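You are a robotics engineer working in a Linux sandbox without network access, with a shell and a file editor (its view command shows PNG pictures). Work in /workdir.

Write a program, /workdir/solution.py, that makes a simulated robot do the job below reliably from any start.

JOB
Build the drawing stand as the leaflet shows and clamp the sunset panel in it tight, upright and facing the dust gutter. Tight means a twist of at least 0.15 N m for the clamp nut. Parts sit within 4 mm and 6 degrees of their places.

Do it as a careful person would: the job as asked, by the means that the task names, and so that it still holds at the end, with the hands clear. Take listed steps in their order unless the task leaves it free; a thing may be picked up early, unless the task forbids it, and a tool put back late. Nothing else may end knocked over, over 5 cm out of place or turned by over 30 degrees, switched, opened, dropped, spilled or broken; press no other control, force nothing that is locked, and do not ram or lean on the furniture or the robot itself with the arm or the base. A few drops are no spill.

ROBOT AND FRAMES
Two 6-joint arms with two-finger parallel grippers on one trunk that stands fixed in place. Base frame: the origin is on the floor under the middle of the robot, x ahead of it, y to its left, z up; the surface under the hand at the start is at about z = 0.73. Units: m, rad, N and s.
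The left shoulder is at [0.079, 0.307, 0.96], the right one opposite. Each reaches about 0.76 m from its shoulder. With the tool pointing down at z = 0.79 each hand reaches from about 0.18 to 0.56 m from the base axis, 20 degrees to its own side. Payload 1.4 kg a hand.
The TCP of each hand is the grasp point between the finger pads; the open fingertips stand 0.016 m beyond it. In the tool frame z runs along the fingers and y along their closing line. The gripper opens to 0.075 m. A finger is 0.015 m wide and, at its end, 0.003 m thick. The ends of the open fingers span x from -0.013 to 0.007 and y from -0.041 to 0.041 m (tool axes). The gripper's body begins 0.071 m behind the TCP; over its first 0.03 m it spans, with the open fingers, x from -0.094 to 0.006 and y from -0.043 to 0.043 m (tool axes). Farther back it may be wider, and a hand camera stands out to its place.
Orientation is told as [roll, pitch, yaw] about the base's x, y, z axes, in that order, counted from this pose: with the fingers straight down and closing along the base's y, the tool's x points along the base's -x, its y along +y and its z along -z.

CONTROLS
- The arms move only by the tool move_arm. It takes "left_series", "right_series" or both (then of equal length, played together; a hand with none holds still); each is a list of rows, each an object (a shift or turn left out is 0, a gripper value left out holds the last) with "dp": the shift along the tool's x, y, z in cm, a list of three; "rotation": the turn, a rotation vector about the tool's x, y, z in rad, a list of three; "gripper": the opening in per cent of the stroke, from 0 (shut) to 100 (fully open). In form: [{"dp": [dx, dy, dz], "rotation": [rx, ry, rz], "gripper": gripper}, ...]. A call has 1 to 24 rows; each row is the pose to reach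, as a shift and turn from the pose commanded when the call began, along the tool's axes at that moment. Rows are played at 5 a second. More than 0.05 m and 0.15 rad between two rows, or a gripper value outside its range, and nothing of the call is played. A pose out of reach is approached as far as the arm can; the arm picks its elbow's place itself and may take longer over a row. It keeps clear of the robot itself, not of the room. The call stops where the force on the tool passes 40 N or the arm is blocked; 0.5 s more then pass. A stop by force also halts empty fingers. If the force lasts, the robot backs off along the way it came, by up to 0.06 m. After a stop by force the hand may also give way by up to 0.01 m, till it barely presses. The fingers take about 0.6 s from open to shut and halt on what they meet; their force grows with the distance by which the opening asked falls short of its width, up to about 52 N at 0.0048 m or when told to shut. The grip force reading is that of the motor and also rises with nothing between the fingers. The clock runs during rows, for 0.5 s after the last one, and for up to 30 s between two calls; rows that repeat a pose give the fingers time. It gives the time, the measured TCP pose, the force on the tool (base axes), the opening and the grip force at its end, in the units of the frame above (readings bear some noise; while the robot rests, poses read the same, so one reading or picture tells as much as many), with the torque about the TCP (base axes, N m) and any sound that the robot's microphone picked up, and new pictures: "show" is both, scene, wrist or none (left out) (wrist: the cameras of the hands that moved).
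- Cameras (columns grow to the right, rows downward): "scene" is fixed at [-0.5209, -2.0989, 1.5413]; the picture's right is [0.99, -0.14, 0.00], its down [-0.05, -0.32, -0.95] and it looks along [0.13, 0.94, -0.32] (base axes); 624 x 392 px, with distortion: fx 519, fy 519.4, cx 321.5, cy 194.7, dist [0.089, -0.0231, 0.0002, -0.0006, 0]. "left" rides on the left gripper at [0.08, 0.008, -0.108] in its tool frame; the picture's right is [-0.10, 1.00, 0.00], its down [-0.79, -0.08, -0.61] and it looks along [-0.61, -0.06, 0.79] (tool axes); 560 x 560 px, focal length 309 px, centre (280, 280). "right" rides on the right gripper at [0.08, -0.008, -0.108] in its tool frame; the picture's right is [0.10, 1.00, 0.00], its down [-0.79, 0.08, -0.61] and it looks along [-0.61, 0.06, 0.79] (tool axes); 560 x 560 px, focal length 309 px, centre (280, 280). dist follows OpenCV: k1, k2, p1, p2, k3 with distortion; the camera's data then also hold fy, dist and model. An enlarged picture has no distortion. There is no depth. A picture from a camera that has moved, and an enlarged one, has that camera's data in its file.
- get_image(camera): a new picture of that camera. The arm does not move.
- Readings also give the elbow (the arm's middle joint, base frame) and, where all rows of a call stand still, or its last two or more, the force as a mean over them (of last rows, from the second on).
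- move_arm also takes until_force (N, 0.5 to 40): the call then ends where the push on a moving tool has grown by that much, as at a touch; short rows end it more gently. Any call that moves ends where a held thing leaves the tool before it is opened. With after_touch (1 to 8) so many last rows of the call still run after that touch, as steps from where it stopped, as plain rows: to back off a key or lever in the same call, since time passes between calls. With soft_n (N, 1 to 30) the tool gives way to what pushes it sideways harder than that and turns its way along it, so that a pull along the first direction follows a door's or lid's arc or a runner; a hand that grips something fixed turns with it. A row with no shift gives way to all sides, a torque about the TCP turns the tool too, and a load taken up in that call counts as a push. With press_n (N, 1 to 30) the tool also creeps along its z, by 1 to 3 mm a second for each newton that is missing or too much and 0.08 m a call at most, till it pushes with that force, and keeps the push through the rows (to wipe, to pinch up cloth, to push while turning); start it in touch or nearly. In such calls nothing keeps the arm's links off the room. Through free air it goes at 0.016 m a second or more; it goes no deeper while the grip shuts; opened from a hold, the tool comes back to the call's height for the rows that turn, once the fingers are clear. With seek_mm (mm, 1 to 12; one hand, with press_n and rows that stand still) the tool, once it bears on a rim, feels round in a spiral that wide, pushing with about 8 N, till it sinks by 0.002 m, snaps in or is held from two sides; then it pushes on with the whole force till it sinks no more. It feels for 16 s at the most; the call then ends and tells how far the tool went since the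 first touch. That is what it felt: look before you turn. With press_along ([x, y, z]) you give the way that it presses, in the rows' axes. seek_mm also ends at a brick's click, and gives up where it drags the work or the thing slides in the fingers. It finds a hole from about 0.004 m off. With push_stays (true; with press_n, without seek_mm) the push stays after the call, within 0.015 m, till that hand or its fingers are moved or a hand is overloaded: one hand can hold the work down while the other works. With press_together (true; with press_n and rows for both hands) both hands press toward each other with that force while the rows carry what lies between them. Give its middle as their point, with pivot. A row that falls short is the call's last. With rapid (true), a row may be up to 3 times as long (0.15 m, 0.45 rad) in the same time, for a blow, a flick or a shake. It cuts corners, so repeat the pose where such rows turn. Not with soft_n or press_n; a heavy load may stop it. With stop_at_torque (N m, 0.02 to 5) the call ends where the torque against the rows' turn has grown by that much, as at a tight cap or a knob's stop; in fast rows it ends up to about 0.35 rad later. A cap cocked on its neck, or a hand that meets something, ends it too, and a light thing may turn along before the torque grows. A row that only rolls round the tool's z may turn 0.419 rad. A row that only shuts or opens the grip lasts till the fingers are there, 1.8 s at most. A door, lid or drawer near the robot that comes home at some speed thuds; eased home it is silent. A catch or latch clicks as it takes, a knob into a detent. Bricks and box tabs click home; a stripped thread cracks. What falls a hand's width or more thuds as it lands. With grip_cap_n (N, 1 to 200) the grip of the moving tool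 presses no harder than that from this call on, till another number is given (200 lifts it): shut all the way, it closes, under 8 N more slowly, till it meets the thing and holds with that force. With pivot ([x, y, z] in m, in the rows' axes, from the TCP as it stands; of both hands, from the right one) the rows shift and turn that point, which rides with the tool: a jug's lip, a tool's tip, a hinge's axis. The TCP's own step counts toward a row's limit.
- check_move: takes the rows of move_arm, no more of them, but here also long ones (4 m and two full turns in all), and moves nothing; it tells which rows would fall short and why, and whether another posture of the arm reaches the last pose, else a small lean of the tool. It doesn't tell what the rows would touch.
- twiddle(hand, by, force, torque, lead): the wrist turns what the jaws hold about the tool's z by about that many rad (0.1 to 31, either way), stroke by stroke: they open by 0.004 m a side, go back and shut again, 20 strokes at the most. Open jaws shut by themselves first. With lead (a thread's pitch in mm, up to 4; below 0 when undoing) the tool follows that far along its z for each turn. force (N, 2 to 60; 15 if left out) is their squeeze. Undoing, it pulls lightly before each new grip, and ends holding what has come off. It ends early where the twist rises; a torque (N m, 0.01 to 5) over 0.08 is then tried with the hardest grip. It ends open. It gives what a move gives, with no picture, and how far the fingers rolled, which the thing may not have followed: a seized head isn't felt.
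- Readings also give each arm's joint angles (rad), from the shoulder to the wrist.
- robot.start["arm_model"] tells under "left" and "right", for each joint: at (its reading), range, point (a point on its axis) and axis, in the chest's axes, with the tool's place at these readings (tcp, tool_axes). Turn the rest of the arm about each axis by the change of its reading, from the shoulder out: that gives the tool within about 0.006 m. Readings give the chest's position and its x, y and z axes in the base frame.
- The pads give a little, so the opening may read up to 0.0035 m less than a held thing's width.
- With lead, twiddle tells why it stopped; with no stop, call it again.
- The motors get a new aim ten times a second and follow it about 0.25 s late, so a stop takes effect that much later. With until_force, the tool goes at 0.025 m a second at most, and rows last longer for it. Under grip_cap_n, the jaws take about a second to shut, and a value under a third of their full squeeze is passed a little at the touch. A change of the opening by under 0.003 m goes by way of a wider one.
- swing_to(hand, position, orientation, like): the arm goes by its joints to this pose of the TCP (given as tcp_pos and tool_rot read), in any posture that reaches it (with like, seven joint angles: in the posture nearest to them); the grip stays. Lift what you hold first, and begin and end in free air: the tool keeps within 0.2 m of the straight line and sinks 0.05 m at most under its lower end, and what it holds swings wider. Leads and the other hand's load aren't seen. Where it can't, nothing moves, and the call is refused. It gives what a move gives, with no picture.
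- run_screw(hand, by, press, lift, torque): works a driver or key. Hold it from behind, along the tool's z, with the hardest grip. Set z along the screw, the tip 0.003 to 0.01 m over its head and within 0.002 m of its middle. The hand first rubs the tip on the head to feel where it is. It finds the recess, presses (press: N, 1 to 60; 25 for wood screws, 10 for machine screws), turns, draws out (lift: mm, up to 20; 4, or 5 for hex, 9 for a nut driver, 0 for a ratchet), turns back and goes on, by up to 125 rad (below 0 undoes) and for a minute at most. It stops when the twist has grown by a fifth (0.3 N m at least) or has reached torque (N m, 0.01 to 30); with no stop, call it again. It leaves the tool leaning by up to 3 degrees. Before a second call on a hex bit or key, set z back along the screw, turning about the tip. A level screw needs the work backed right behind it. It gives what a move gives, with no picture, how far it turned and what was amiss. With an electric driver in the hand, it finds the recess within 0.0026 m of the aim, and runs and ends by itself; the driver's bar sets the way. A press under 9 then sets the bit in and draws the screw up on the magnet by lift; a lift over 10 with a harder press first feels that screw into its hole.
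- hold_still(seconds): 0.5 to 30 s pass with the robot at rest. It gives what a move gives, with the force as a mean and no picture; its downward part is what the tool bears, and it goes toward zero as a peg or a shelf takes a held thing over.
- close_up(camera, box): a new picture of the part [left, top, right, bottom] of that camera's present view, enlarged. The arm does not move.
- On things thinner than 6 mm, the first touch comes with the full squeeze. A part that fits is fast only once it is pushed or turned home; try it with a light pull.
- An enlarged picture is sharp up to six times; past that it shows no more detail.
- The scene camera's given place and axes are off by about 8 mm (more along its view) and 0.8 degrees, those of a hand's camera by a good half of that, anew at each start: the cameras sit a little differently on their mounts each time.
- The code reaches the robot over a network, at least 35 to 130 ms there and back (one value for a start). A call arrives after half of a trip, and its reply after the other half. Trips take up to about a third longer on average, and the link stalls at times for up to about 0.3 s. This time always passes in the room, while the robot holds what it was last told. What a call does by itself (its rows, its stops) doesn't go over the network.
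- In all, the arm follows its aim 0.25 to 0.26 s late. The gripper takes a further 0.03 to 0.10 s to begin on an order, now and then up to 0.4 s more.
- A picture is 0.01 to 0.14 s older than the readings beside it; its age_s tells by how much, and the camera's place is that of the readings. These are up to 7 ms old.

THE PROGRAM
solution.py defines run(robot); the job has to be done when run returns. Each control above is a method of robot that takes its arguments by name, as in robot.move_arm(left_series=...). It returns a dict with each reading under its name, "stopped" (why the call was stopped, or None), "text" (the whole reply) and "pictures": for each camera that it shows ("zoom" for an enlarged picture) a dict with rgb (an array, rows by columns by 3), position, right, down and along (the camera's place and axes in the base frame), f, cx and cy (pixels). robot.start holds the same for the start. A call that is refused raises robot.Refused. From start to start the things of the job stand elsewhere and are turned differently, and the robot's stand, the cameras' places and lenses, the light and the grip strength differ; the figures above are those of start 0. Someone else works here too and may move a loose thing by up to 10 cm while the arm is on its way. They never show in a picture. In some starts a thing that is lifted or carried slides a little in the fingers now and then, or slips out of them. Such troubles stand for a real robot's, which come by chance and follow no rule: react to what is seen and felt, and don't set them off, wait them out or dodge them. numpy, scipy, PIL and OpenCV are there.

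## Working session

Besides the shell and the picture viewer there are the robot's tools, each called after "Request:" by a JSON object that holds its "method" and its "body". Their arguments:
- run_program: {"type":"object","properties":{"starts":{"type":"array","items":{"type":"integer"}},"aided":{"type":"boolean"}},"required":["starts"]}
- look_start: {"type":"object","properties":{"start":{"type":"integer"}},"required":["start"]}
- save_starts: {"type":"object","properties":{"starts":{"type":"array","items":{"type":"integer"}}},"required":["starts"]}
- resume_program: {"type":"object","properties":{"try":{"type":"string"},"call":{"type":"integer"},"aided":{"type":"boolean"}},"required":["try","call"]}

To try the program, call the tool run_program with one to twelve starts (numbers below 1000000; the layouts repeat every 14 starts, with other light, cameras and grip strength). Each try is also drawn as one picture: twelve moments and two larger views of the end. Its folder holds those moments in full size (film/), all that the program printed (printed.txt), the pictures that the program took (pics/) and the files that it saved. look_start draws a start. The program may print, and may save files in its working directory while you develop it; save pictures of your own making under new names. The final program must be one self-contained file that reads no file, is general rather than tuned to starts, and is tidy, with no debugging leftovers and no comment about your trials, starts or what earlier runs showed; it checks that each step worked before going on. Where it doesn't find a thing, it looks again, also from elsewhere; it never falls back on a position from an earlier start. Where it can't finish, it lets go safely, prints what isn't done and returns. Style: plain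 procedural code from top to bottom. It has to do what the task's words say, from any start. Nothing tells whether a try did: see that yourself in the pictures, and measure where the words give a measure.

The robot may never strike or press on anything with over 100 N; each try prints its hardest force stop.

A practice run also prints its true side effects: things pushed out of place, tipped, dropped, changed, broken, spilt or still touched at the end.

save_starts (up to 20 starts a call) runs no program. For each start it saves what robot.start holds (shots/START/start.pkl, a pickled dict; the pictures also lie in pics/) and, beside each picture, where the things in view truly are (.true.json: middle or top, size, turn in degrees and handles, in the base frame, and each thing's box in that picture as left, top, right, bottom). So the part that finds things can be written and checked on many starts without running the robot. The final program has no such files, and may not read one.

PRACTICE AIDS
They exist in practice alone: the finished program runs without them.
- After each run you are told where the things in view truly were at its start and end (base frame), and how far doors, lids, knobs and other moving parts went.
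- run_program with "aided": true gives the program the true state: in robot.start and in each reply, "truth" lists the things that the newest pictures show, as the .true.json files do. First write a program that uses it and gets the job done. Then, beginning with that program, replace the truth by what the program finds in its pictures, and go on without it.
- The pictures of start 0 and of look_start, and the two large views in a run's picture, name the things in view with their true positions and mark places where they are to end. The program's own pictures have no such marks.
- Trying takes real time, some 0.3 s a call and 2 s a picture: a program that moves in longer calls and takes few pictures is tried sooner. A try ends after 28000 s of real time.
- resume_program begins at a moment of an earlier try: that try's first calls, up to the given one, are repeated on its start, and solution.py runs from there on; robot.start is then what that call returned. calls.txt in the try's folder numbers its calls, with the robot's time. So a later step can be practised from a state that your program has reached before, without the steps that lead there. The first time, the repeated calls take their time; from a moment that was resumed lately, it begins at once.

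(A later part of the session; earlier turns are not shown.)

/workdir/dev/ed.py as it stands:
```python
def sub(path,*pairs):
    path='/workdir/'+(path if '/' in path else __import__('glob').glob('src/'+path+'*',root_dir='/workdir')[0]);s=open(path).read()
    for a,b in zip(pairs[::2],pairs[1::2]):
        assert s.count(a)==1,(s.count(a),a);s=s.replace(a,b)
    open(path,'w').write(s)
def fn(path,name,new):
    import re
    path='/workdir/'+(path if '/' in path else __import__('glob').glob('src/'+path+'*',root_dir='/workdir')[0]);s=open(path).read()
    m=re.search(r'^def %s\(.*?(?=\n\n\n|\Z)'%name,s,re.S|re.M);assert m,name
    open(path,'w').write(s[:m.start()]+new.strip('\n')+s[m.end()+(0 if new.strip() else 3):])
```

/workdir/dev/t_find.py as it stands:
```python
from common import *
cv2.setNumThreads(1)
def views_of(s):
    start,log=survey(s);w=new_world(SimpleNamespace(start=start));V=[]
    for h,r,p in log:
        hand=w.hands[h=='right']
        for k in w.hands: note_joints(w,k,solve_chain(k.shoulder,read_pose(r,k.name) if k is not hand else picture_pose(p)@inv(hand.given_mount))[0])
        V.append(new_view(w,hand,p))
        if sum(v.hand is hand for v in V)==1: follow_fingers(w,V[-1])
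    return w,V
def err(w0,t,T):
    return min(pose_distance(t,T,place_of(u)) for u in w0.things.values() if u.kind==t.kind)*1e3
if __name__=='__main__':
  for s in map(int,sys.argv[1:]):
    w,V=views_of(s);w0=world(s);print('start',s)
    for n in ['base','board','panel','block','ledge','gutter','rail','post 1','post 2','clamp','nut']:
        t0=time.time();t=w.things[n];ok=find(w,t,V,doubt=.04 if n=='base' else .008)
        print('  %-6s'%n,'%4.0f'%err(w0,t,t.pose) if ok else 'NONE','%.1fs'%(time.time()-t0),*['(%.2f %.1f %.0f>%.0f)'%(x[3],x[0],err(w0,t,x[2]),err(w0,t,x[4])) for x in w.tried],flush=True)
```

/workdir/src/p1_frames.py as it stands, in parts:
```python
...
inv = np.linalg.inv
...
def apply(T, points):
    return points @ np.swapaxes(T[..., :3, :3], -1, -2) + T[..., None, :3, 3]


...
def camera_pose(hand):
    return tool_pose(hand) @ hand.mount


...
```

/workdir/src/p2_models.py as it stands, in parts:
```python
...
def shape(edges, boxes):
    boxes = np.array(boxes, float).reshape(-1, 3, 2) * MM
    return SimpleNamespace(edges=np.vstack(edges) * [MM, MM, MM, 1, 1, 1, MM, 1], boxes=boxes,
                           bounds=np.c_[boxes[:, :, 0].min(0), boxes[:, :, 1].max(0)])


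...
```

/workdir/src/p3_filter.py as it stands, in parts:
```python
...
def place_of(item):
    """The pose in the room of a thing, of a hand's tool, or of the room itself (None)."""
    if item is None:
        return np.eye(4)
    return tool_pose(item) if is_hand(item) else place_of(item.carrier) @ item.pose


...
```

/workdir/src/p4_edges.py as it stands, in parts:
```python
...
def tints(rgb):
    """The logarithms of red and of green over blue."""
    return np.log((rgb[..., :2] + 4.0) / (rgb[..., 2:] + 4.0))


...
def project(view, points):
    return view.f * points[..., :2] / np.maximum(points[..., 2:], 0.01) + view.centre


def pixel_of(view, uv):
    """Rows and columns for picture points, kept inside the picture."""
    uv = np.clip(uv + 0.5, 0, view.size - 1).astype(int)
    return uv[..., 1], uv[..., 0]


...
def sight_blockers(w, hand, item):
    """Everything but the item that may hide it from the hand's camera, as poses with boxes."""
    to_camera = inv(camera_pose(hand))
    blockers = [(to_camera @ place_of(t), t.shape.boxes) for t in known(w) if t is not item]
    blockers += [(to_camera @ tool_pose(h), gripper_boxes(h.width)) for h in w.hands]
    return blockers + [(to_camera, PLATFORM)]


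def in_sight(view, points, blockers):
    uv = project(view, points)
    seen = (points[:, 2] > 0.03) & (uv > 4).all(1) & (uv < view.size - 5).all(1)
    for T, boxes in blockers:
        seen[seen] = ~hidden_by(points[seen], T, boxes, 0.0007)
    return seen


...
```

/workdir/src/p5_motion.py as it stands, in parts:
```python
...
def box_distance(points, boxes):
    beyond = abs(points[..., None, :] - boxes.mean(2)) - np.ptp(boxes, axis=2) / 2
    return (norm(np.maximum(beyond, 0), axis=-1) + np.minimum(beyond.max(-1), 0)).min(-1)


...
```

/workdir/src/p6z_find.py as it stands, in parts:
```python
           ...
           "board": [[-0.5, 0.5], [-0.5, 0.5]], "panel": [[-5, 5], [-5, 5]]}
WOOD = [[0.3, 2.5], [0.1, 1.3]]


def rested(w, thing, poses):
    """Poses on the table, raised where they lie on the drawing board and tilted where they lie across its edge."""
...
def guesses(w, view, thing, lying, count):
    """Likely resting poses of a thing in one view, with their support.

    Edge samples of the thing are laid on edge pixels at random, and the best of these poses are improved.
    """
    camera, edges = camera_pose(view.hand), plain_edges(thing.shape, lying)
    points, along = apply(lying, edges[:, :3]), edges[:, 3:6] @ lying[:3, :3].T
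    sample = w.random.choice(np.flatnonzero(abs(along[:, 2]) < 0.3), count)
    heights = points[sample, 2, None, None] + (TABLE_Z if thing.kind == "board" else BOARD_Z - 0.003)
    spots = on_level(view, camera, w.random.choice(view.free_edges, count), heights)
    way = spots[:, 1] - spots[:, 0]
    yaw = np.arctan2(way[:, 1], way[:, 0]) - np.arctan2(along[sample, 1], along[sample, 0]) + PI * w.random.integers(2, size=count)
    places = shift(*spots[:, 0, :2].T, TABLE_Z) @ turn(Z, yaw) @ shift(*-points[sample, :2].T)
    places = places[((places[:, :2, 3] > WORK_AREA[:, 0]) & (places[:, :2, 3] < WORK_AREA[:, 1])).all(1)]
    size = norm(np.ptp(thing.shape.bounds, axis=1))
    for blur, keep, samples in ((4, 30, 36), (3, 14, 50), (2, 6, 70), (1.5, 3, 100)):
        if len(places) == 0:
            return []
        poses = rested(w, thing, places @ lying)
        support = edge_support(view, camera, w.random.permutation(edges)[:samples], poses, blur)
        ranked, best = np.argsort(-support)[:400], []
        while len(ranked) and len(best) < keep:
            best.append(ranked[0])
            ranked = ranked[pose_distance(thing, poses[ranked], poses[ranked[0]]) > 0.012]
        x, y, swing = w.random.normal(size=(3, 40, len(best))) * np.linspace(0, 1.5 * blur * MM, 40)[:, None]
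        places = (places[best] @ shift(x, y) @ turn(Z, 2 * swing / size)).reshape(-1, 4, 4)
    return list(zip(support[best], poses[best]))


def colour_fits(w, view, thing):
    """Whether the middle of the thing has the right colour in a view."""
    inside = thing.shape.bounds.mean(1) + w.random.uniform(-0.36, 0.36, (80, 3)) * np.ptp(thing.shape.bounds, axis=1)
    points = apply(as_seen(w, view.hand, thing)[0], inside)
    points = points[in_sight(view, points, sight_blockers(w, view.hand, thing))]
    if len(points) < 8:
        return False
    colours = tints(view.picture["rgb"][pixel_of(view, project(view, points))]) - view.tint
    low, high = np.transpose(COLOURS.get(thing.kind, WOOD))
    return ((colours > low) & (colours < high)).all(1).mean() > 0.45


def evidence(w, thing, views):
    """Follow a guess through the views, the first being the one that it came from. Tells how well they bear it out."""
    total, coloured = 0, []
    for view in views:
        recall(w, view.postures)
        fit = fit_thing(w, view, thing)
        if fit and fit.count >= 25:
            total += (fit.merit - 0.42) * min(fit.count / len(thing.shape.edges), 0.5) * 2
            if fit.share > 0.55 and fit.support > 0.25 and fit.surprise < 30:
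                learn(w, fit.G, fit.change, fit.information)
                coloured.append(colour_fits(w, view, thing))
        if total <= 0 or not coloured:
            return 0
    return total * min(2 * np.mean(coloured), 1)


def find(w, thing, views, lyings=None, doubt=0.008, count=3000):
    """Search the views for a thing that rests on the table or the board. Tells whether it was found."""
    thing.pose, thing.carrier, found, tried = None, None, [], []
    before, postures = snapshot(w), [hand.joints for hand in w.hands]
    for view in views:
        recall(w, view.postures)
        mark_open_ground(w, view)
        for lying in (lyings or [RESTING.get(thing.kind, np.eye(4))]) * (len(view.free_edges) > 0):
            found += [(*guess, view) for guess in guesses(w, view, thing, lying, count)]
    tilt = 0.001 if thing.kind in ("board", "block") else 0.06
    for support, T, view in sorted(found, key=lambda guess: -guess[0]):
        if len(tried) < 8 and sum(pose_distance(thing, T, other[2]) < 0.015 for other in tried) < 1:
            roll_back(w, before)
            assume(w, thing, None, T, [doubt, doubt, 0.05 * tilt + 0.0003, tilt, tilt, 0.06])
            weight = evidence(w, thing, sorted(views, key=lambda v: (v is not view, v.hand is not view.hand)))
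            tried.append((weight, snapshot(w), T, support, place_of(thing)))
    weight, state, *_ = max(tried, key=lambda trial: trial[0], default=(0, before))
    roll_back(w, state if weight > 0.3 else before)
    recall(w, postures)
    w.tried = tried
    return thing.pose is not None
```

View /workdir/tmp/a.png

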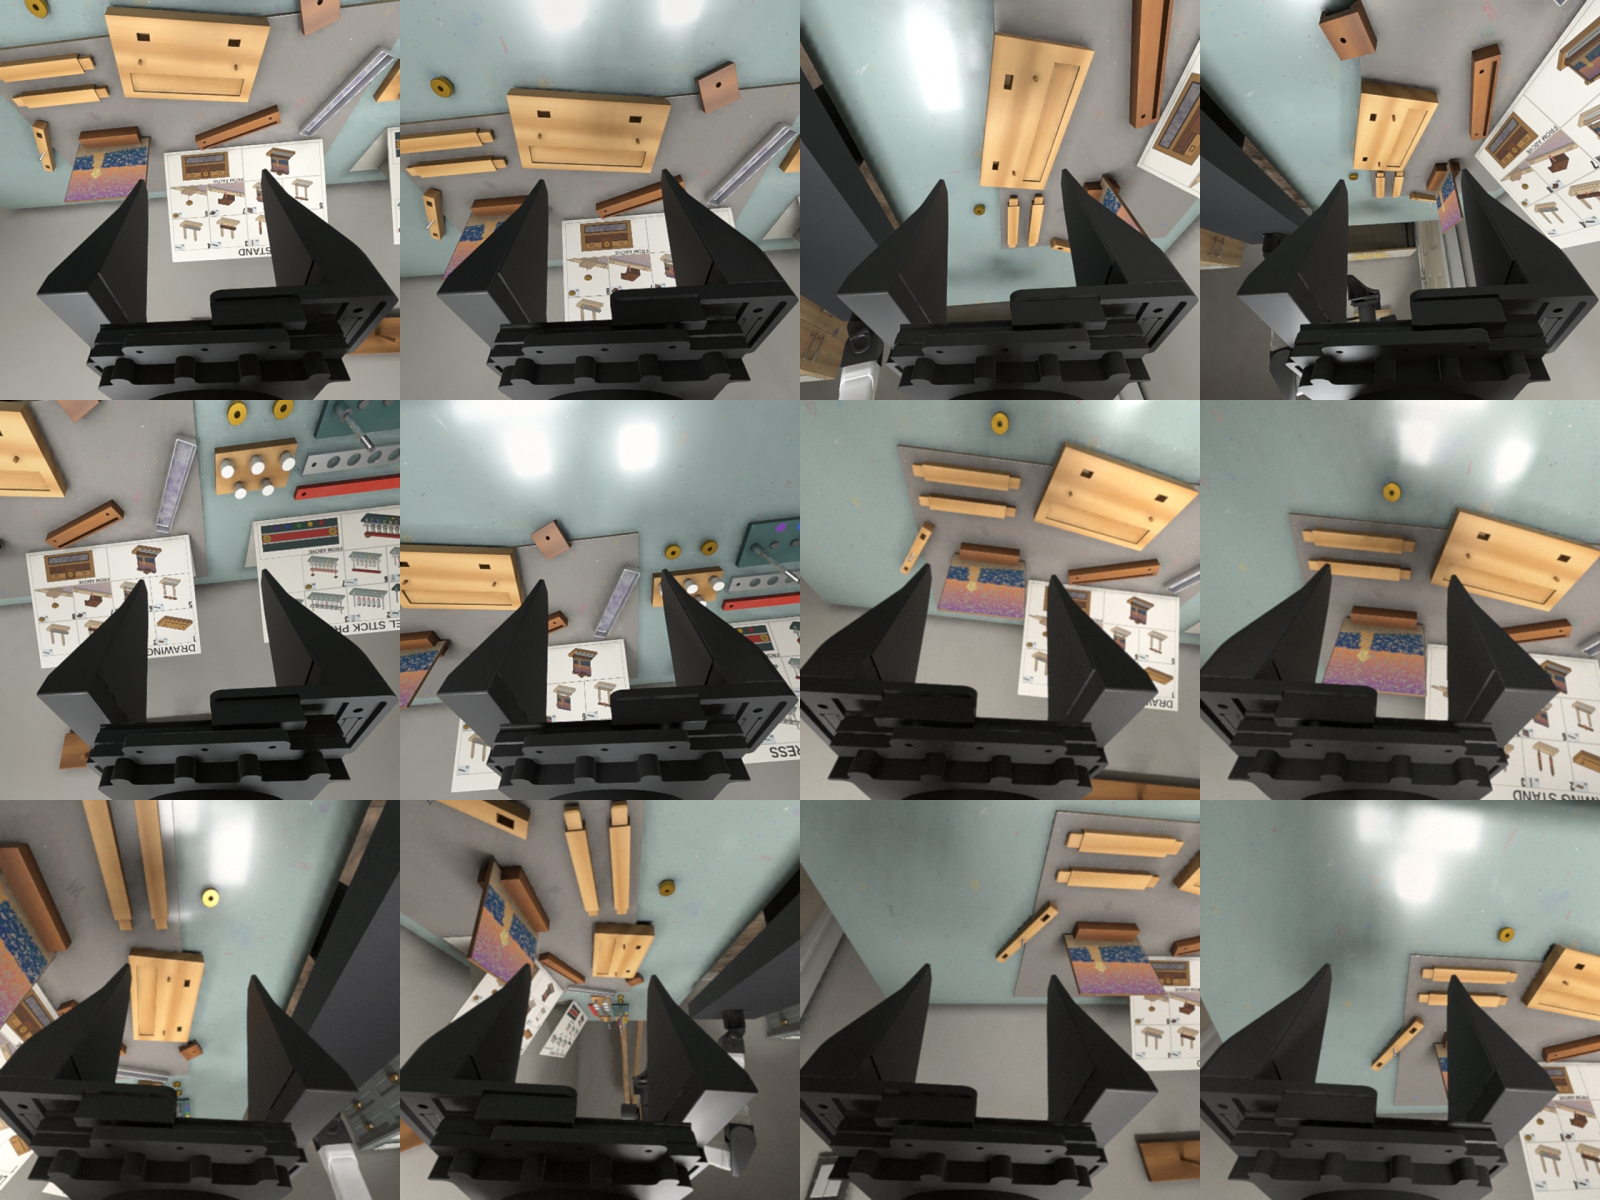

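```bash
cd /workdir/dev; cat > /tmp/x.py <<'E'
from ed import *
sub('p6z','''    places = places[((places[:, :2, 3] > WORK_AREA[:, 0]) & (places[:, :2, 3] < WORK_AREA[:, 1])).all(1)]
''','''    places = places[box_distance(places[:, :2, 3], WORK_AREA[None]) < 0]
    places = places[places[:, 0, 1] > FACING.get(thing.kind, -1)]
''','''WOOD = [[0.3, 2.5], [0.1, 1.3]]
''','''WOOD = [[0.3, 2.5], [0.1, 1.3]]
# Things that are set out with their front towards the worker: the least cosine of their turn away from that.
FACING = {"board": 0.9, "panel": 0.0}
''')
fn('p6z','colour_fits','''
def colour_fits(w, view, thing, T):
    """Whether the middle of a thing at T has the right colour in a view."""
    inside = thing.shape.bounds.mean(1) + w.random.uniform(-0.36, 0.36, (80, 3)) * np.ptp(thing.shape.bounds, axis=1)
    points = apply(inv(camera_pose(view.hand)) @ T, inside)
    points = points[in_sight(view, points, sight_blockers(w, view.hand, thing))]
    if len(points) < 8:
        return False
    colours = tints(view.picture["rgb"][pixel_of(view, project(view, points))]) - view.tint
    low, high = np.transpose(COLOURS.get(thing.kind, WOOD))
    return ((colours > low) & (colours < high)).all(1).mean() > 0.45
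''')
sub('p6z','colour_fits(w, view, thing))','colour_fits(w, view, thing, place_of(thing)))',
'''            found += [(*guess, view) for guess in guesses(w, view, thing, lying, count)]''',
'''            found += [(support, T, view) for support, T in guesses(w, view, thing, lying, count) if colour_fits(w, view, thing, T)]''')
sub('dev/t_find.py',"['base','board','panel','block','ledge','gutter','rail','post 1','post 2','clamp','nut']","['base','board','block','panel','ledge','rail','post 1','post 2','clamp','gutter','nut']")
E
python /tmp/x.py 2>&1 || (cp /tmp/x.py ./x.py; python x.py); export OMP_NUM_THREADS=1; (python t_find.py 0 1 2 3 4 5 6 > /tmp/f1.txt &  python t_find.py 7 8 9 10 11 12 13 > /tmp/f2.txt; wait); cat /tmp/f1.txt /tmp/f2.txt | cut -c1-170
```

```text
Traceback (most recent call last):
  File "/tmp/x.py", line 1, in <module>
    from ed import *
ModuleNotFoundError: No module named 'ed'
start 0
  base      4 5.5s (0.64 3.6 13>1) (0.54 3.6 21>3) (0.47 3.6 25>2) (0.45 0.0 330>330) (0.44 0.0 397>397) (0.43 3.6 10>4) (0.43 0.0 273>273) (0.42 0.0 273>273)
  board     3 3.6s (0.63 2.9 1>3) (0.60 0.7 262>258) (0.60 0.3 290>289) (0.58 0.0 245>245) (0.57 0.7 247>250) (0.55 0.7 245>247) (0.53 0.2 306>301) (0.53 0.6 274>275)
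  block  NONE 2.8s (0.58 0.0 168>169) (0.56 0.1 186>188) (0.53 0.0 165>164) (0.53 0.0 186>188) (0.51 0.0 196>196) (0.50 0.0 157>157) (0.49 0.1 163>178) (0.49 0.0 142>144)
  panel    19 3.2s (0.52 0.0 255>248) (0.52 0.0 240>233) (0.50 0.0 233>227) (0.49 0.0 250>246) (0.49 0.3 233>231) (0.48 0.8 43>19) (0.47 0.0 158>166) (0.46 0.0 242>239)
  ledge     8 5.0s (0.64 3.9 8>8) (0.60 0.7 203>203) (0.58 3.9 18>8) (0.47 0.3 519>520) (0.46 0.0 538>538) (0.46 0.0 515>515) (0.43 0.0 492>503) (0.41 0.0 459>459)
  rail      7 3.4s (0.63 3.1 9>8) (0.53 0.0 225>222) (0.47 0.2 69>64) (0.47 3.1 14>7) (0.45 0.0 127>127) (0.42 3.1 23>8) (0.41 3.1 24>6)
  post 1    7 2.8s (0.64 2.7 8>7) (0.62 2.5 7>6) (0.54 0.0 267>266) (0.52 0.0 284>277) (0.51 0.0 241>239) (0.51 2.7 20>7)
  post 2    8 2.9s (0.63 2.5 8>6) (0.55 0.0 277>273) (0.50 0.0 261>261) (0.46 2.5 25>8) (0.46 2.4 26>6)
  clamp     8 3.1s (0.58 3.0 11>8) (0.54 0.8 52>52) (0.51 0.7 53>52) (0.50 1.9 74>73)
  gutter   11 4.5s (0.64 2.9 10>11) (0.59 0.0 567>567) (0.59 2.0 29>16) (0.58 2.2 19>9) (0.55 2.6 30>13) (0.50 0.2 505>507) (0.48 0.3 548>540) (0.47 0.6 46>46)
  nut      12 2.3s (0.57 1.2 13>11) (0.54 0.5 876>874) (0.51 1.3 23>12)
start 1
  base     12 5.4s (0.70 3.0 17>15) (0.48 0.0 275>275) (0.47 0.0 372>372) (0.46 3.0 37>2) (0.43 3.1 20>12) (0.40 3.0 68>12) (0.39 0.0 370>370) (0.39 3.0 58>12)
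  board    11 3.4s (0.65 3.3 10>11) (0.58 0.0 93>93) (0.55 0.0 65>64) (0.55 0.6 410>411) (0.53 0.0 302>302) (0.52 0.0 120>109) (0.51 0.0 311>309) (0.50 0.0 471>447)
  block   181 2.7s (0.60 0.5 175>177) (0.59 0.0 182>183) (0.57 0.7 183>181) (0.56 0.0 167>164) (0.55 0.0 262>260) (0.54 0.0 281>273) (0.54 0.0 190>190) (0.51 0.0 26>21)
  panel     9 3.4s (0.61 1.6 17>9) (0.58 0.0 244>241) (0.56 0.0 225>221) (0.55 0.0 32>18) (0.54 0.0 48>44) (0.50 0.0 124>124) (0.48 0.0 133>133) (0.48 0.0 601>602)
  ledge    15 5.6s (0.71 3.4 14>15) (0.53 0.6 203>203) (0.52 3.4 19>12) (0.50 3.2 40>11) (0.47 3.3 32>17) (0.42 0.0 609>616) (0.36 0.0 203>203)
  rail     13 2.4s (0.66 1.6 14>13) (0.46 1.5 19>12) (0.45 0.0 47>47) (0.43 0.0 342>342) (0.42 0.0 238>238) (0.39 1.5 27>14) (0.38 0.0 608>608) (0.37 0.0 330>340)
  post 1   13 3.0s (0.62 2.3 13>13) (0.47 2.3 20>13) (0.41 1.8 27>13) (0.37 2.3 15>12) (0.36 0.0 116>116)
  post 2 NONE 1.8s (0.44 0.0 116>126) (0.41 0.0 143>143)
  clamp    15 3.2s (0.66 3.3 15>15) (0.59 2.5 74>74) (0.53 1.0 53>54) (0.48 0.7 55>54)
  gutter   19 3.0s (0.64 1.1 18>19) (0.56 0.0 125>109) (0.54 0.6 41>25) (0.54 0.0 255>257) (0.54 0.0 373>373) (0.53 0.0 461>461) (0.52 0.0 352>352) (0.52 1.0 28>18)
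  nut      11 2.1s (0.59 0.2 889>889) (0.57 1.4 9>11) (0.47 0.3 873>888)
start 2
  base     14 6.3s (0.61 3.5 16>14) (0.58 3.5 20>10) (0.45 0.0 273>273) (0.42 3.5 19>12) (0.41 3.5 29>15) (0.41 3.5 32>15) (0.39 0.0 414>414) (0.38 0.0 489>489)
  board    12 4.2s (0.51 0.0 266>272) (0.50 0.0 406>406) (0.50 0.2 387>403) (0.48 1.9 12>12) (0.47 0.0 732>732) (0.47 0.7 42>38) (0.45 0.1 270>274) (0.45 0.0 589>589)
  block   203 3.6s (0.63 0.3 196>197) (0.56 0.0 243>236) (0.55 0.3 174>190) (0.54 0.0 140>146) (0.54 0.0 216>209) (0.52 0.0 280>275) (0.52 0.4 205>203) (0.43 0.0 263>263)
  panel    16 4.6s (0.60 0.2 17>14) (0.58 0.0 93>89) (0.58 0.4 6>10) (0.57 0.0 189>185) (0.56 1.2 15>16) (0.55 0.0 187>187) (0.52 1.0 17>10) (0.46 0.0 604>607)
  ledge    13 4.3s (0.64 3.2 13>13) (0.56 0.4 53>53) (0.51 0.0 203>203) (0.51 0.8 205>204) (0.51 0.1 68>67) (0.50 3.1 34>18) (0.49 0.0 517>517) (0.48 0.0 482>482)
  rail     11 4.0s (0.66 1.9 11>11) (0.54 1.9 29>14) (0.50 0.6 27>16) (0.40 0.0 196>196) (0.39 1.9 7>8) (0.37 0.0 194>194) (0.36 0.5 488>487) (0.35 0.0 239>239)
  post 1   11 2.8s (0.65 2.5 11>10) (0.48 0.0 115>115) (0.47 2.5 24>11) (0.44 2.5 18>10)
  post 2 NONE 1.6s (0.41 0.0 124>127) (0.40 0.0 116>123) (0.34 0.0 384>384)
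  clamp    13 2.9s (0.59 1.8 12>13) (0.52 1.3 74>74) (0.50 0.2 54>52) (0.48 0.3 53>53) (0.48 0.0 260>251) (0.45 0.0 268>268) (0.45 0.0 203>194)
  gutter   16 3.0s (0.64 1.7 22>16) (0.64 1.1 33>19) (0.63 0.0 57>50) (0.52 1.2 24>8) (0.46 0.0 660>659) (0.44 0.0 694>694) (0.43 0.0 1042>1042) (0.43 0.0 1054>1051)
  nut      12 1.9s (0.72 2.5 11>12) (0.45 0.3 641>643)
start 3
  base      4 6.8s (0.63 3.8 12>3) (0.51 3.8 19>4) (0.49 3.7 17>8) (0.48 0.0 286>293) (0.45 3.7 24>2) (0.45 0.0 278>278) (0.44 3.8 27>4) (0.42 0.0 276>276)
  board     5 4.2s (0.68 3.8 5>5) (0.62 0.5 480>480) (0.61 0.9 255>254) (0.60 0.8 251>252) (0.52 3.7 59>36) (0.52 0.0 282>287) (0.52 0.4 286>289) (0.52 0.8 263>260)
  block     4 2.8s (0.56 1.5 3>4) (0.55 0.0 161>159) (0.55 0.0 189>190) (0.55 0.1 189>189) (0.54 0.0 131>133) (0.52 0.0 495>497) (0.51 0.0 450>450) (0.49 0.0 215>215)
  panel    16 3.2s (0.63 0.0 267>266) (0.53 0.0 232>230) (0.53 0.0 236>233) (0.53 0.0 91>86) (0.51 0.0 231>231) (0.50 0.5 22>16) (0.50 0.0 263>263) (0.50 0.0 234>229)
  ledge     9 4.1s (0.67 3.4 9>9) (0.54 0.6 203>203) (0.49 3.2 20>8) (0.48 0.2 206>203) (0.48 0.4 578>575) (0.45 0.0 572>569) (0.42 0.0 535>542) (0.41 0.0 551>551)
  rail      6 3.5s (0.67 3.8 7>8) (0.51 0.0 305>303) (0.46 3.9 16>6) (0.45 0.0 112>112) (0.45 3.8 14>7) (0.44 0.0 111>111) (0.44 0.0 113>113) (0.44 3.9 16>6)
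  post 1    6 3.9s (0.66 3.3 6>6) (0.64 3.1 6>6) (0.50 3.1 21>7) (0.46 3.2 14>5)
  post 2    6 3.7s (0.64 3.2 6>6) (0.51 0.0 304>304) (0.47 3.1 19>4) (0.45 3.1 24>7)
  clamp     8 3.2s (0.61 2.3 8>8) (0.57 1.6 73>73) (0.52 0.5 52>51) (0.51 0.5 53>50) (0.44 0.0 599>599) (0.40 0.0 601>601) (0.40 0.0 546>542)
  gutter  525 4.0s (0.62 1.1 9>7) (0.57 0.0 768>773) (0.52 0.1 134>134) (0.51 0.1 524>522) (0.51 0.0 642>642) (0.51 1.3 517>525) (0.49 0.0 568>569) (0.49 0.6 546>540)
  nut       6 2.0s (0.75 2.1 6>6) (0.52 0.6 654>653)
start 4
  base      2 6.3s (0.59 3.4 13>4) (0.53 3.3 23>9) (0.47 3.4 23>4) (0.45 3.3 35>7) (0.44 0.0 274>274) (0.43 3.3 12>5) (0.43 0.0 388>459) (0.43 3.4 34>2)
  board     1 3.7s (0.54 0.3 406>403) (0.53 0.5 292>294) (0.52 0.8 383>389) (0.52 2.4 2>1) (0.52 0.5 396>394) (0.52 0.5 291>294) (0.52 0.0 733>733) (0.51 0.5 207>218)
  block     3 2.8s (0.58 0.6 192>190) (0.56 0.6 189>189) (0.53 1.3 7>3) (0.52 0.0 276>274) (0.51 0.0 197>197) (0.51 0.4 186>187) (0.50 0.0 25>32) (0.50 0.0 127>137)
  panel     3 2.5s (0.66 1.9 9>3) (0.60 0.0 236>236) (0.57 0.0 227>227) (0.56 1.9 25>4) (0.55 0.0 601>606) (0.52 0.0 596>602) (0.52 0.0 51>55) (0.49 0.0 215>215)
  ledge     1 3.0s (0.73 3.1 2>1) (0.54 3.0 16>2) (0.51 0.0 751>751) (0.50 0.5 203>203) (0.46 0.0 554>554) (0.46 0.0 688>688) (0.45 0.0 562>562) (0.41 0.0 494>496)
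  rail      2 1.5s (0.71 2.2 3>2) (0.50 0.0 300>300) (0.43 0.0 496>496) (0.43 0.0 295>295)
  post 1    3 2.2s (0.67 3.0 2>3) (0.65 2.9 3>3) (0.49 3.1 16>3)
  post 2    4 3.6s (0.66 2.9 2>3) (0.49 3.0 36>4) (0.48 2.9 19>4) (0.46 2.6 34>6)
  clamp     3 3.3s (0.66 3.1 3>3) (0.57 2.2 73>73) (0.53 1.4 52>51) (0.52 1.1 53>53) (0.47 0.0 65>59)
  gutter    6 4.4s (0.63 2.8 6>5) (0.60 1.7 22>20) (0.55 2.8 12>6) (0.55 0.2 503>510) (0.54 0.4 483>490) (0.53 1.7 27>10) (0.53 0.1 538>540) (0.52 0.2 464>485)
  nut       3 1.6s (0.64 2.1 4>3)
start 5
  base      6 4.5s (0.58 3.3 14>6) (0.46 3.3 28>6) (0.45 3.3 32>14) (0.43 0.0 401>401) (0.42 0.0 460>460) (0.41 3.3 22>10) (0.41 0.0 367>384) (0.40 0.0 387>387)
  board     7 3.0s (0.61 2.3 11>7) (0.56 0.0 644>648) (0.55 0.0 665>653) (0.51 0.7 289>289) (0.50 0.0 535>535) (0.50 0.4 454>455) (0.49 0.0 561>565) (0.49 0.0 94>92)
  block     7 2.4s (0.53 1.0 4>7) (0.52 0.0 338>335) (0.51 0.0 194>192) (0.49 0.0 50>50) (0.47 0.3 191>192) (0.46 0.0 614>614) (0.45 0.0 434>434) (0.45 0.0 31>29)
  panel     7 2.4s (0.64 0.4 17>19) (0.57 1.3 9>7) (0.56 1.3 35>10) (0.53 0.0 425>436) (0.49 0.0 31>38) (0.46 0.0 123>123) (0.44 0.0 175>175) (0.43 0.0 179>179)
  ledge     6 2.6s (0.70 3.7 6>6) (0.56 0.0 448>448) (0.52 0.0 203>203) (0.52 3.7 20>8) (0.44 0.0 480>480) (0.44 0.0 480>480) (0.43 0.0 497>495) (0.39 0.0 520>520)
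  rail      7 2.5s (0.67 1.9 5>5) (0.48 0.0 176>176) (0.48 1.9 23>2) (0.47 2.0 20>7) (0.41 0.0 179>179) (0.38 0.0 187>187) (0.35 0.0 228>228)
  post 1    8 2.9s (0.64 2.2 9>8) (0.60 2.0 9>7) (0.50 2.1 13>5)
  post 2    7 3.0s (0.65 2.0 8>7) (0.40 1.9 32>10) (0.39 1.9 10>6)
  clamp     9 3.8s (0.65 3.4 11>9) (0.61 2.7 74>73) (0.55 0.6 53>53) (0.51 0.6 53>51) (0.44 0.0 264>264) (0.42 0.0 270>270) (0.42 0.7 64>53) (0.42 0.0 270>270)
  gutter    7 3.7s (0.63 2.6 9>7) (0.62 2.1 21>10) (0.57 1.4 41>20) (0.55 1.9 30>12) (0.53 0.0 299>297) (0.51 0.0 544>550) (0.51 1.8 16>8) (0.45 0.0 204>219)
  nut       8 2.3s (0.67 1.0 9>9) (0.57 0.4 24>10) (0.54 0.6 791>791) (0.48 1.1 11>8)
start 6
  base      3 4.4s (0.59 3.2 10>3) (0.47 0.0 318>318) (0.46 3.1 39>12) (0.45 0.0 393>393) (0.42 0.0 435>435) (0.41 0.0 281>281) (0.41 0.0 377>377) (0.39 0.0 316>316)
  board     8 3.0s (0.60 2.8 4>5) (0.55 0.0 483>483) (0.52 2.8 19>8) (0.52 0.3 339>340) (0.51 0.0 568>572) (0.50 0.6 311>311) (0.50 0.0 431>431) (0.49 0.0 291>291)
  block   195 2.2s (0.57 0.1 191>191) (0.57 0.4 196>195) (0.55 0.0 418>418) (0.53 0.0 398>405) (0.50 0.0 194>194) (0.49 0.0 219>216) (0.46 0.0 183>183) (0.46 0.0 128>125)
  panel    19 2.6s (0.60 0.4 7>19) (0.55 0.0 214>211) (0.53 0.0 161>159) (0.52 0.0 257>255) (0.52 0.0 246>250) (0.51 0.0 237>242) (0.50 0.0 18>23) (0.49 0.0 46>35)
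  ledge     8 4.6s (0.63 4.1 12>10) (0.53 0.0 396>396) (0.53 0.8 204>204) (0.52 4.2 9>8)
  rail      8 4.6s (0.64 2.8 9>8) (0.42 0.0 373>373) (0.42 0.0 82>82) (0.41 0.0 359>348) (0.39 2.7 12>6) (0.38 2.7 30>11)
  post 1    8 2.2s (0.62 1.3 9>8) (0.44 0.0 119>119) (0.42 0.0 117>117)
  post 2 NONE 1.9s (0.43 0.0 105>105) (0.42 0.0 114>107) (0.41 0.0 124>107) (0.41 0.0 9>8)
  clamp     9 3.6s (0.67 3.3 10>9) (0.59 2.3 73>73) (0.49 0.0 83>83) (0.48 0.1 52>54) (0.48 0.3 51>52) (0.46 0.0 541>541) (0.44 0.0 527>527)
  gutter   17 4.7s (0.68 1.6 15>17) (0.61 0.9 18>13) (0.55 1.5 32>18) (0.54 1.2 34>20) (0.52 1.1 42>25) (0.47 0.0 344>344) (0.46 0.0 638>638) (0.46 0.0 649>649)
  nut     808 2.0s (0.58 0.6 10>10) (0.48 0.7 804>808)
start 7
  base      3 5.0s (0.63 3.2 12>3) (0.55 3.2 18>2) (0.51 3.2 23>3) (0.47 3.2 32>4) (0.47 0.0 273>273) (0.46 0.0 274>274) (0.38 0.0 457>457) (0.37 0.0 427>427)
  board    10 5.4s (0.59 3.0 1>2) (0.54 0.3 288>290) (0.52 0.3 291>291) (0.52 0.0 575>581) (0.51 0.0 166>168) (0.51 0.7 407>407) (0.51 3.1 17>10) (0.50 0.3 282>286)
  block     9 2.7s (0.57 0.0 161>161) (0.57 0.0 187>187) (0.56 0.0 208>205) (0.56 0.0 179>172) (0.55 1.4 8>9) (0.55 0.0 328>329) (0.54 0.6 183>181) (0.52 0.0 51>51)
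  panel     8 3.0s (0.60 1.6 13>8) (0.54 1.6 38>14) (0.54 0.0 286>286) (0.53 1.5 28>10) (0.53 0.0 115>112) (0.52 0.0 305>305) (0.52 0.0 255>250) (0.52 0.0 134>131)
  ledge    11 2.6s (0.64 2.7 12>11) (0.51 0.0 599>599) (0.51 2.7 25>12) (0.49 2.6 25>9) (0.47 0.0 573>573) (0.42 0.0 595>595)
  rail     11 2.8s (0.64 4.0 11>11) (0.50 3.8 19>12) (0.48 0.0 50>50) (0.48 0.0 109>107) (0.47 4.0 21>11) (0.45 0.0 372>372)
  post 1   12 2.6s (0.65 2.3 11>12) (0.63 3.1 12>12) (0.49 3.0 25>12)
  post 2   12 2.8s (0.66 3.1 11>12) (0.54 3.0 18>12) (0.52 3.1 23>12) (0.46 0.0 652>652)
  clamp    12 2.7s (0.59 2.8 11>12) (0.53 2.2 74>74) (0.50 0.8 52>53) (0.47 0.9 51>52) (0.36 0.0 622>622)
  gutter   15 7.0s (0.63 3.2 18>14) (0.63 3.4 14>15) (0.57 0.0 239>238) (0.57 1.9 19>22) (0.56 0.0 353>354) (0.55 2.5 14>17) (0.53 0.2 252>253) (0.52 0.0 387>387)
  nut      10 3.6s (0.56 1.2 7>10) (0.53 0.3 875>874)
start 8
  base      5 8.8s (0.66 3.9 9>5) (0.56 3.9 16>2) (0.56 3.9 22>4) (0.53 3.9 20>8) (0.46 3.9 33>2) (0.46 0.0 275>275) (0.40 0.0 274>274) (0.40 0.0 273>273)
  board    10 5.9s (0.69 3.7 6>5) (0.62 0.9 285>284) (0.61 0.8 291>292) (0.60 0.8 303>299) (0.58 3.7 26>10) (0.57 3.7 21>2) (0.54 0.0 287>288) (0.53 0.0 71>79)
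  block    12 3.1s (0.56 0.0 201>187) (0.54 0.3 545>545) (0.53 0.0 135>134) (0.53 0.0 183>181) (0.52 1.3 15>12) (0.52 0.0 142>140) (0.48 0.0 103>103) (0.47 0.0 57>62)
  panel    13 2.6s (0.57 0.0 628>628) (0.54 0.0 621>621) (0.54 0.0 237>237) (0.54 0.0 602>603) (0.54 0.0 129>129) (0.53 0.0 116>116) (0.53 0.0 140>140) (0.52 1.6 12>13)
  ledge     6 3.6s (0.59 1.7 9>6) (0.49 0.0 761>761) (0.45 0.3 586>590) (0.44 0.0 777>777) (0.44 0.0 583>588) (0.41 0.0 569>568) (0.41 0.0 542>541) (0.41 0.0 573>573)
  rail     11 3.0s (0.67 3.2 10>11) (0.48 0.0 246>246) (0.42 0.0 234>234) (0.40 0.0 269>269)
  post 1    9 3.7s (0.68 3.1 10>9) (0.62 3.3 9>9) (0.48 3.1 27>11) (0.45 3.3 27>10)
  post 2    8 3.7s (0.68 3.1 10>9) (0.48 3.2 12>8) (0.44 3.1 28>11) (0.36 0.0 26>25)
  clamp     7 3.0s (0.61 2.4 7>7) (0.59 1.9 73>73) (0.53 0.9 52>52) (0.49 0.8 53>53) (0.44 0.2 71>52)
  gutter    7 4.0s (0.65 1.7 7>5) (0.61 1.7 19>7) (0.61 0.0 1095>1095) (0.56 1.7 35>11) (0.54 1.5 26>14) (0.53 0.6 520>523) (0.53 0.0 1103>1103) (0.51 0.2 486>487)
  nut      13 1.9s (0.58 1.0 13>11) (0.53 0.3 771>770) (0.45 1.2 25>13)
start 9
  base      3 7.5s (0.66 3.7 20>3) (0.53 3.7 10>2) (0.48 3.7 23>2) (0.45 3.7 29>3) (0.44 0.0 399>403) (0.43 3.6 33>11) (0.42 0.0 372>372) (0.42 3.7 18>2)
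  board     4 5.9s (0.59 0.7 454>467) (0.58 2.3 4>4) (0.57 0.7 259>260) (0.57 0.8 243>243) (0.54 0.8 250>247) (0.53 0.4 289>290) (0.51 0.8 404>403) (0.50 0.9 412>407)
  block     4 5.5s (0.55 0.0 171>161) (0.53 1.5 6>4) (0.52 0.0 171>171) (0.50 0.2 187>188) (0.49 0.1 198>197) (0.49 0.1 191>190) (0.47 0.0 427>427) (0.47 0.0 154>162)
  panel     8 2.7s (0.56 0.0 595>593) (0.55 0.0 591>591) (0.52 0.0 274>272) (0.52 0.0 600>600) (0.51 0.0 142>142) (0.51 1.3 6>8) (0.50 0.0 125>127) (0.49 0.0 203>212)
  ledge     7 4.4s (0.70 3.1 5>5) (0.56 0.4 203>203) (0.53 3.1 12>2) (0.50 3.1 21>7) (0.47 0.4 204>203) (0.45 0.0 607>607) (0.38 0.0 483>483)
  rail      7 3.5s (0.63 2.4 7>7) (0.44 0.0 230>228) (0.44 0.0 244>236) (0.44 0.0 205>207) (0.44 2.4 12>3) (0.39 0.0 192>192) (0.38 0.0 220>220)
  post 1    7 2.8s (0.67 3.0 7>7) (0.65 3.1 7>7) (0.50 2.8 13>6)
  post 2    6 2.9s (0.66 3.0 6>7) (0.48 3.0 21>6) (0.44 3.0 23>9)
  clamp     6 2.2s (0.66 1.6 6>6) (0.57 1.2 73>73) (0.52 0.5 52>52) (0.47 0.1 141>144) (0.41 0.0 694>694)
  gutter   10 5.1s (0.65 2.1 13>5) (0.61 2.2 14>5) (0.59 2.4 5>6) (0.58 2.6 19>10) (0.57 1.9 34>13) (0.52 2.0 23>7) (0.52 0.3 712>713) (0.51 0.1 624>623)
  nut       5 2.3s (0.67 2.1 5>5) (0.43 2.3 17>5)
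start 10
  base      7 7.7s (0.54 3.4 13>5) (0.53 3.3 51>7) (0.51 3.3 45>2) (0.49 3.4 37>5) (0.49 3.4 41>7) (0.44 0.0 275>275) (0.42 0.0 355>355) (0.41 3.3 65>8)
  board     8 5.2s (0.64 0.8 248>248) (0.62 2.6 7>8) (0.60 0.0 258>258) (0.57 0.8 252>250) (0.57 0.0 292>293) (0.56 0.0 289>291) (0.55 0.0 281>285) (0.51 0.4 377>381)
  block     9 3.4s (0.55 0.3 187>185) (0.53 0.0 171>175) (0.52 0.1 155>172) (0.51 1.1 7>9) (0.49 0.2 192>191) (0.49 0.0 531>531) (0.44 0.0 117>117) (0.43 0.0 127>129)
  panel  NONE 2.3s (0.55 0.0 505>508) (0.54 0.0 505>508) (0.52 0.0 509>511) (0.52 0.0 231>226) (0.51 0.0 589>589) (0.47 0.0 588>588) (0.47 0.0 590>590) (0.46 0.0 481>476)
  ledge     5 2.6s (0.71 2.0 5>5) (0.59 0.3 203>203) (0.59 2.0 15>2) (0.51 0.0 759>761) (0.48 0.0 772>772) (0.42 0.0 612>612) (0.42 0.0 594>594) (0.41 0.0 604>604)
  rail     11 3.0s (0.67 2.2 9>9) (0.52 2.2 18>8) (0.49 0.0 262>262) (0.44 0.0 234>234) (0.43 0.0 250>250) (0.42 2.3 13>3) (0.41 2.3 21>11) (0.38 0.0 270>270)
  post 1   10 3.7s (0.65 3.0 10>10) (0.64 2.8 10>10) (0.49 2.8 20>10) (0.48 2.8 12>8) (0.46 2.8 21>11)
  post 2   10 2.7s (0.63 2.9 10>10) (0.53 2.8 27>11) (0.49 2.8 19>10)
  clamp     9 2.6s (0.61 1.8 73>73) (0.61 2.6 7>9) (0.56 0.7 52>53) (0.49 0.0 365>365) (0.49 0.0 341>343) (0.46 0.0 349>350) (0.45 0.0 349>349) (0.41 0.0 385>385)
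  gutter    5 4.1s (0.65 1.9 15>7) (0.61 1.8 10>12) (0.60 1.9 18>5) (0.60 0.0 500>497) (0.56 0.4 480>487) (0.51 0.0 463>485) (0.50 0.3 512>504) (0.50 0.2 460>464)
  nut       7 1.7s (0.69 2.3 9>7) (0.52 0.4 587>589)
start 11
  base      9 5.7s (0.67 3.9 12>9) (0.59 3.9 35>8) (0.48 3.9 19>10) (0.46 0.0 395>395) (0.46 3.9 17>9) (0.44 0.0 436>405) (0.44 0.0 371>371) (0.44 0.0 273>273)
  board     9 4.0s (0.66 2.9 10>9) (0.54 1.0 279>288) (0.53 0.0 753>753) (0.52 0.0 161>152) (0.51 0.0 762>761) (0.50 1.0 296>300) (0.50 1.1 342>349) (0.50 0.0 124>129)
  block   196 2.9s (0.56 0.5 192>194) (0.56 0.6 198>196) (0.55 0.0 133>129) (0.54 0.0 249>249) (0.47 0.1 48>46) (0.45 0.0 25>24) (0.45 0.0 104>107) (0.41 0.0 538>539)
  panel    10 3.1s (0.59 1.9 6>10) (0.57 1.5 23>17) (0.55 0.9 26>9) (0.55 0.2 44>34) (0.53 0.0 462>456) (0.52 0.0 122>122) (0.51 0.0 98>94) (0.50 0.0 210>210)
  ledge    10 2.4s (0.67 3.0 9>10) (0.58 0.7 204>204) (0.56 0.3 573>574) (0.51 0.0 593>593)
  rail      7 3.0s (0.65 3.4 8>7) (0.47 3.4 21>8) (0.45 3.4 20>7) (0.45 3.4 17>6) (0.43 0.0 409>402) (0.42 0.0 642>638) (0.41 0.0 306>306) (0.38 0.0 66>66)
  post 1    6 2.1s (0.62 2.2 6>6) (0.46 0.0 129>129) (0.45 0.2 8>6) (0.42 0.0 279>279) (0.39 2.1 14>5)
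  post 2 NONE 2.0s (0.46 0.0 129>129) (0.44 0.0 106>139) (0.43 0.0 107>118) (0.42 0.2 13>6) (0.40 0.0 124>137)
  clamp    10 2.8s (0.71 3.1 9>10) (0.60 2.3 73>73) (0.54 0.6 52>53) (0.48 0.0 378>384) (0.47 0.0 292>292) (0.45 0.5 53>52) (0.41 0.0 255>251) (0.41 0.0 310>310)
  gutter    7 3.6s (0.67 2.6 12>9) (0.64 2.4 28>13) (0.61 2.5 30>12) (0.59 2.6 18>7) (0.52 0.0 444>445) (0.51 1.6 37>27) (0.44 0.0 335>335) (0.43 0.0 236>236)
  nut       6 1.9s (0.71 0.8 7>6) (0.52 0.0 898>898) (0.51 0.0 179>179)
start 12
  base      9 9.2s (0.68 3.7 14>9) (0.51 3.7 20>16) (0.49 3.7 15>6) (0.49 3.7 27>9) (0.44 3.7 32>9) (0.44 3.7 31>6) (0.41 0.1 274>273) (0.40 3.7 50>4)
  board     8 6.1s (0.63 3.4 8>8) (0.61 0.8 267>266) (0.60 0.8 272>268) (0.53 0.8 277>278) (0.50 0.6 415>422) (0.49 0.6 297>288) (0.48 0.8 274>276) (0.48 0.6 280>281)
  block     9 2.8s (0.57 0.0 151>147) (0.55 0.0 163>167) (0.54 0.0 183>172) (0.54 0.0 106>110) (0.54 0.2 197>198) (0.50 0.0 22>26) (0.50 0.0 131>122) (0.50 1.1 8>9)
  panel    10 2.2s (0.53 1.2 8>10) (0.52 0.0 385>385) (0.51 0.0 325>325) (0.49 0.0 353>353) (0.48 0.0 128>128) (0.48 0.0 160>158) (0.48 0.0 177>177) (0.47 0.0 74>74)
  ledge     8 5.7s (0.68 3.7 8>8) (0.55 0.8 204>204) (0.48 3.7 22>8) (0.48 3.5 40>11) (0.48 0.0 567>567) (0.47 0.6 204>204) (0.47 3.6 22>9) (0.42 0.0 532>532)
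  rail      8 2.6s (0.52 0.7 7>8) (0.51 0.0 305>300) (0.48 0.0 290>290) (0.40 0.0 301>301) (0.39 0.7 17>9) (0.38 0.0 243>241)
  post 1    6 3.0s (0.66 2.8 6>6) (0.62 2.8 4>6) (0.50 2.8 11>4) (0.47 2.7 21>6) (0.41 0.0 600>610)
  post 2    6 2.4s (0.62 2.8 6>6) (0.50 2.7 18>6) (0.49 2.7 24>9)
  clamp     8 2.9s (0.68 3.1 8>8) (0.59 2.1 73>73) (0.51 0.6 53>52) (0.49 0.0 292>292) (0.46 0.2 296>280) (0.44 0.0 269>269) (0.43 0.6 54>52) (0.42 0.0 264>264)
  gutter   10 4.3s (0.65 2.3 12>10) (0.62 1.8 27>8) (0.59 1.9 25>9) (0.55 0.2 532>527) (0.54 2.2 26>10) (0.52 1.9 24>7) (0.51 0.5 566>565) (0.51 0.5 174>172)
  nut      12 2.4s (0.62 1.0 14>12) (0.55 0.6 27>12) (0.52 0.3 802>815)
start 13
  base     18 8.2s (0.52 3.6 22>10) (0.52 3.6 34>14) (0.48 0.0 273>273) (0.47 3.7 36>14) (0.45 0.0 274>274) (0.45 3.7 15>18) (0.42 0.2 273>273) (0.42 0.0 348>348)
  board    21 5.5s (0.59 3.2 20>19) (0.57 0.7 281>281) (0.57 0.7 284>283) (0.52 1.9 65>63) (0.52 0.4 477>483) (0.51 0.9 164>174) (0.51 3.3 26>21) (0.50 0.0 298>298)
  block    19 3.2s (0.57 0.0 207>208) (0.56 0.0 136>135) (0.52 0.0 132>137) (0.51 0.0 216>215) (0.50 0.9 22>19) (0.50 0.0 205>206) (0.49 0.0 106>105) (0.47 0.0 177>174)
  panel    26 3.4s (0.58 0.0 122>119) (0.57 0.0 156>155) (0.57 0.0 173>173) (0.52 0.0 185>185) (0.51 0.0 515>512) (0.50 0.0 516>512) (0.49 0.0 259>260) (0.48 0.7 20>26)
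  ledge    22 3.6s (0.72 2.7 21>22) (0.56 0.5 205>205) (0.42 0.0 445>455) (0.40 0.0 506>506) (0.40 0.0 659>659) (0.40 0.0 521>521) (0.36 0.0 526>526) (0.35 0.0 542>542)
  rail     17 4.7s (0.64 2.2 18>17) (0.50 0.0 187>186) (0.48 0.0 216>216) (0.45 0.0 228>220) (0.44 2.2 37>21) (0.41 0.0 202>200) (0.40 2.2 33>20)
  post 1   18 3.3s (0.64 2.8 19>18) (0.63 2.6 19>18) (0.45 2.6 29>18) (0.44 2.6 22>17)
  post 2   18 3.5s (0.65 2.7 19>18) (0.44 2.6 28>18) (0.42 0.0 146>146) (0.38 2.6 23>17)
  clamp    24 4.9s (0.62 2.2 21>21) (0.53 1.4 76>76) (0.51 0.6 56>55) (0.49 2.3 41>24) (0.46 0.8 57>56) (0.46 1.4 82>77) (0.46 0.0 268>266) (0.44 0.0 274>269)
  gutter   27 4.1s (0.63 2.3 26>27) (0.61 1.6 41>24) (0.54 1.7 35>24) (0.52 0.3 516>522) (0.51 0.3 559>557) (0.50 0.0 37>37) (0.50 0.2 466>465) (0.46 0.3 499>506)
  nut      22 1.7s (0.71 2.1 22>22)
```

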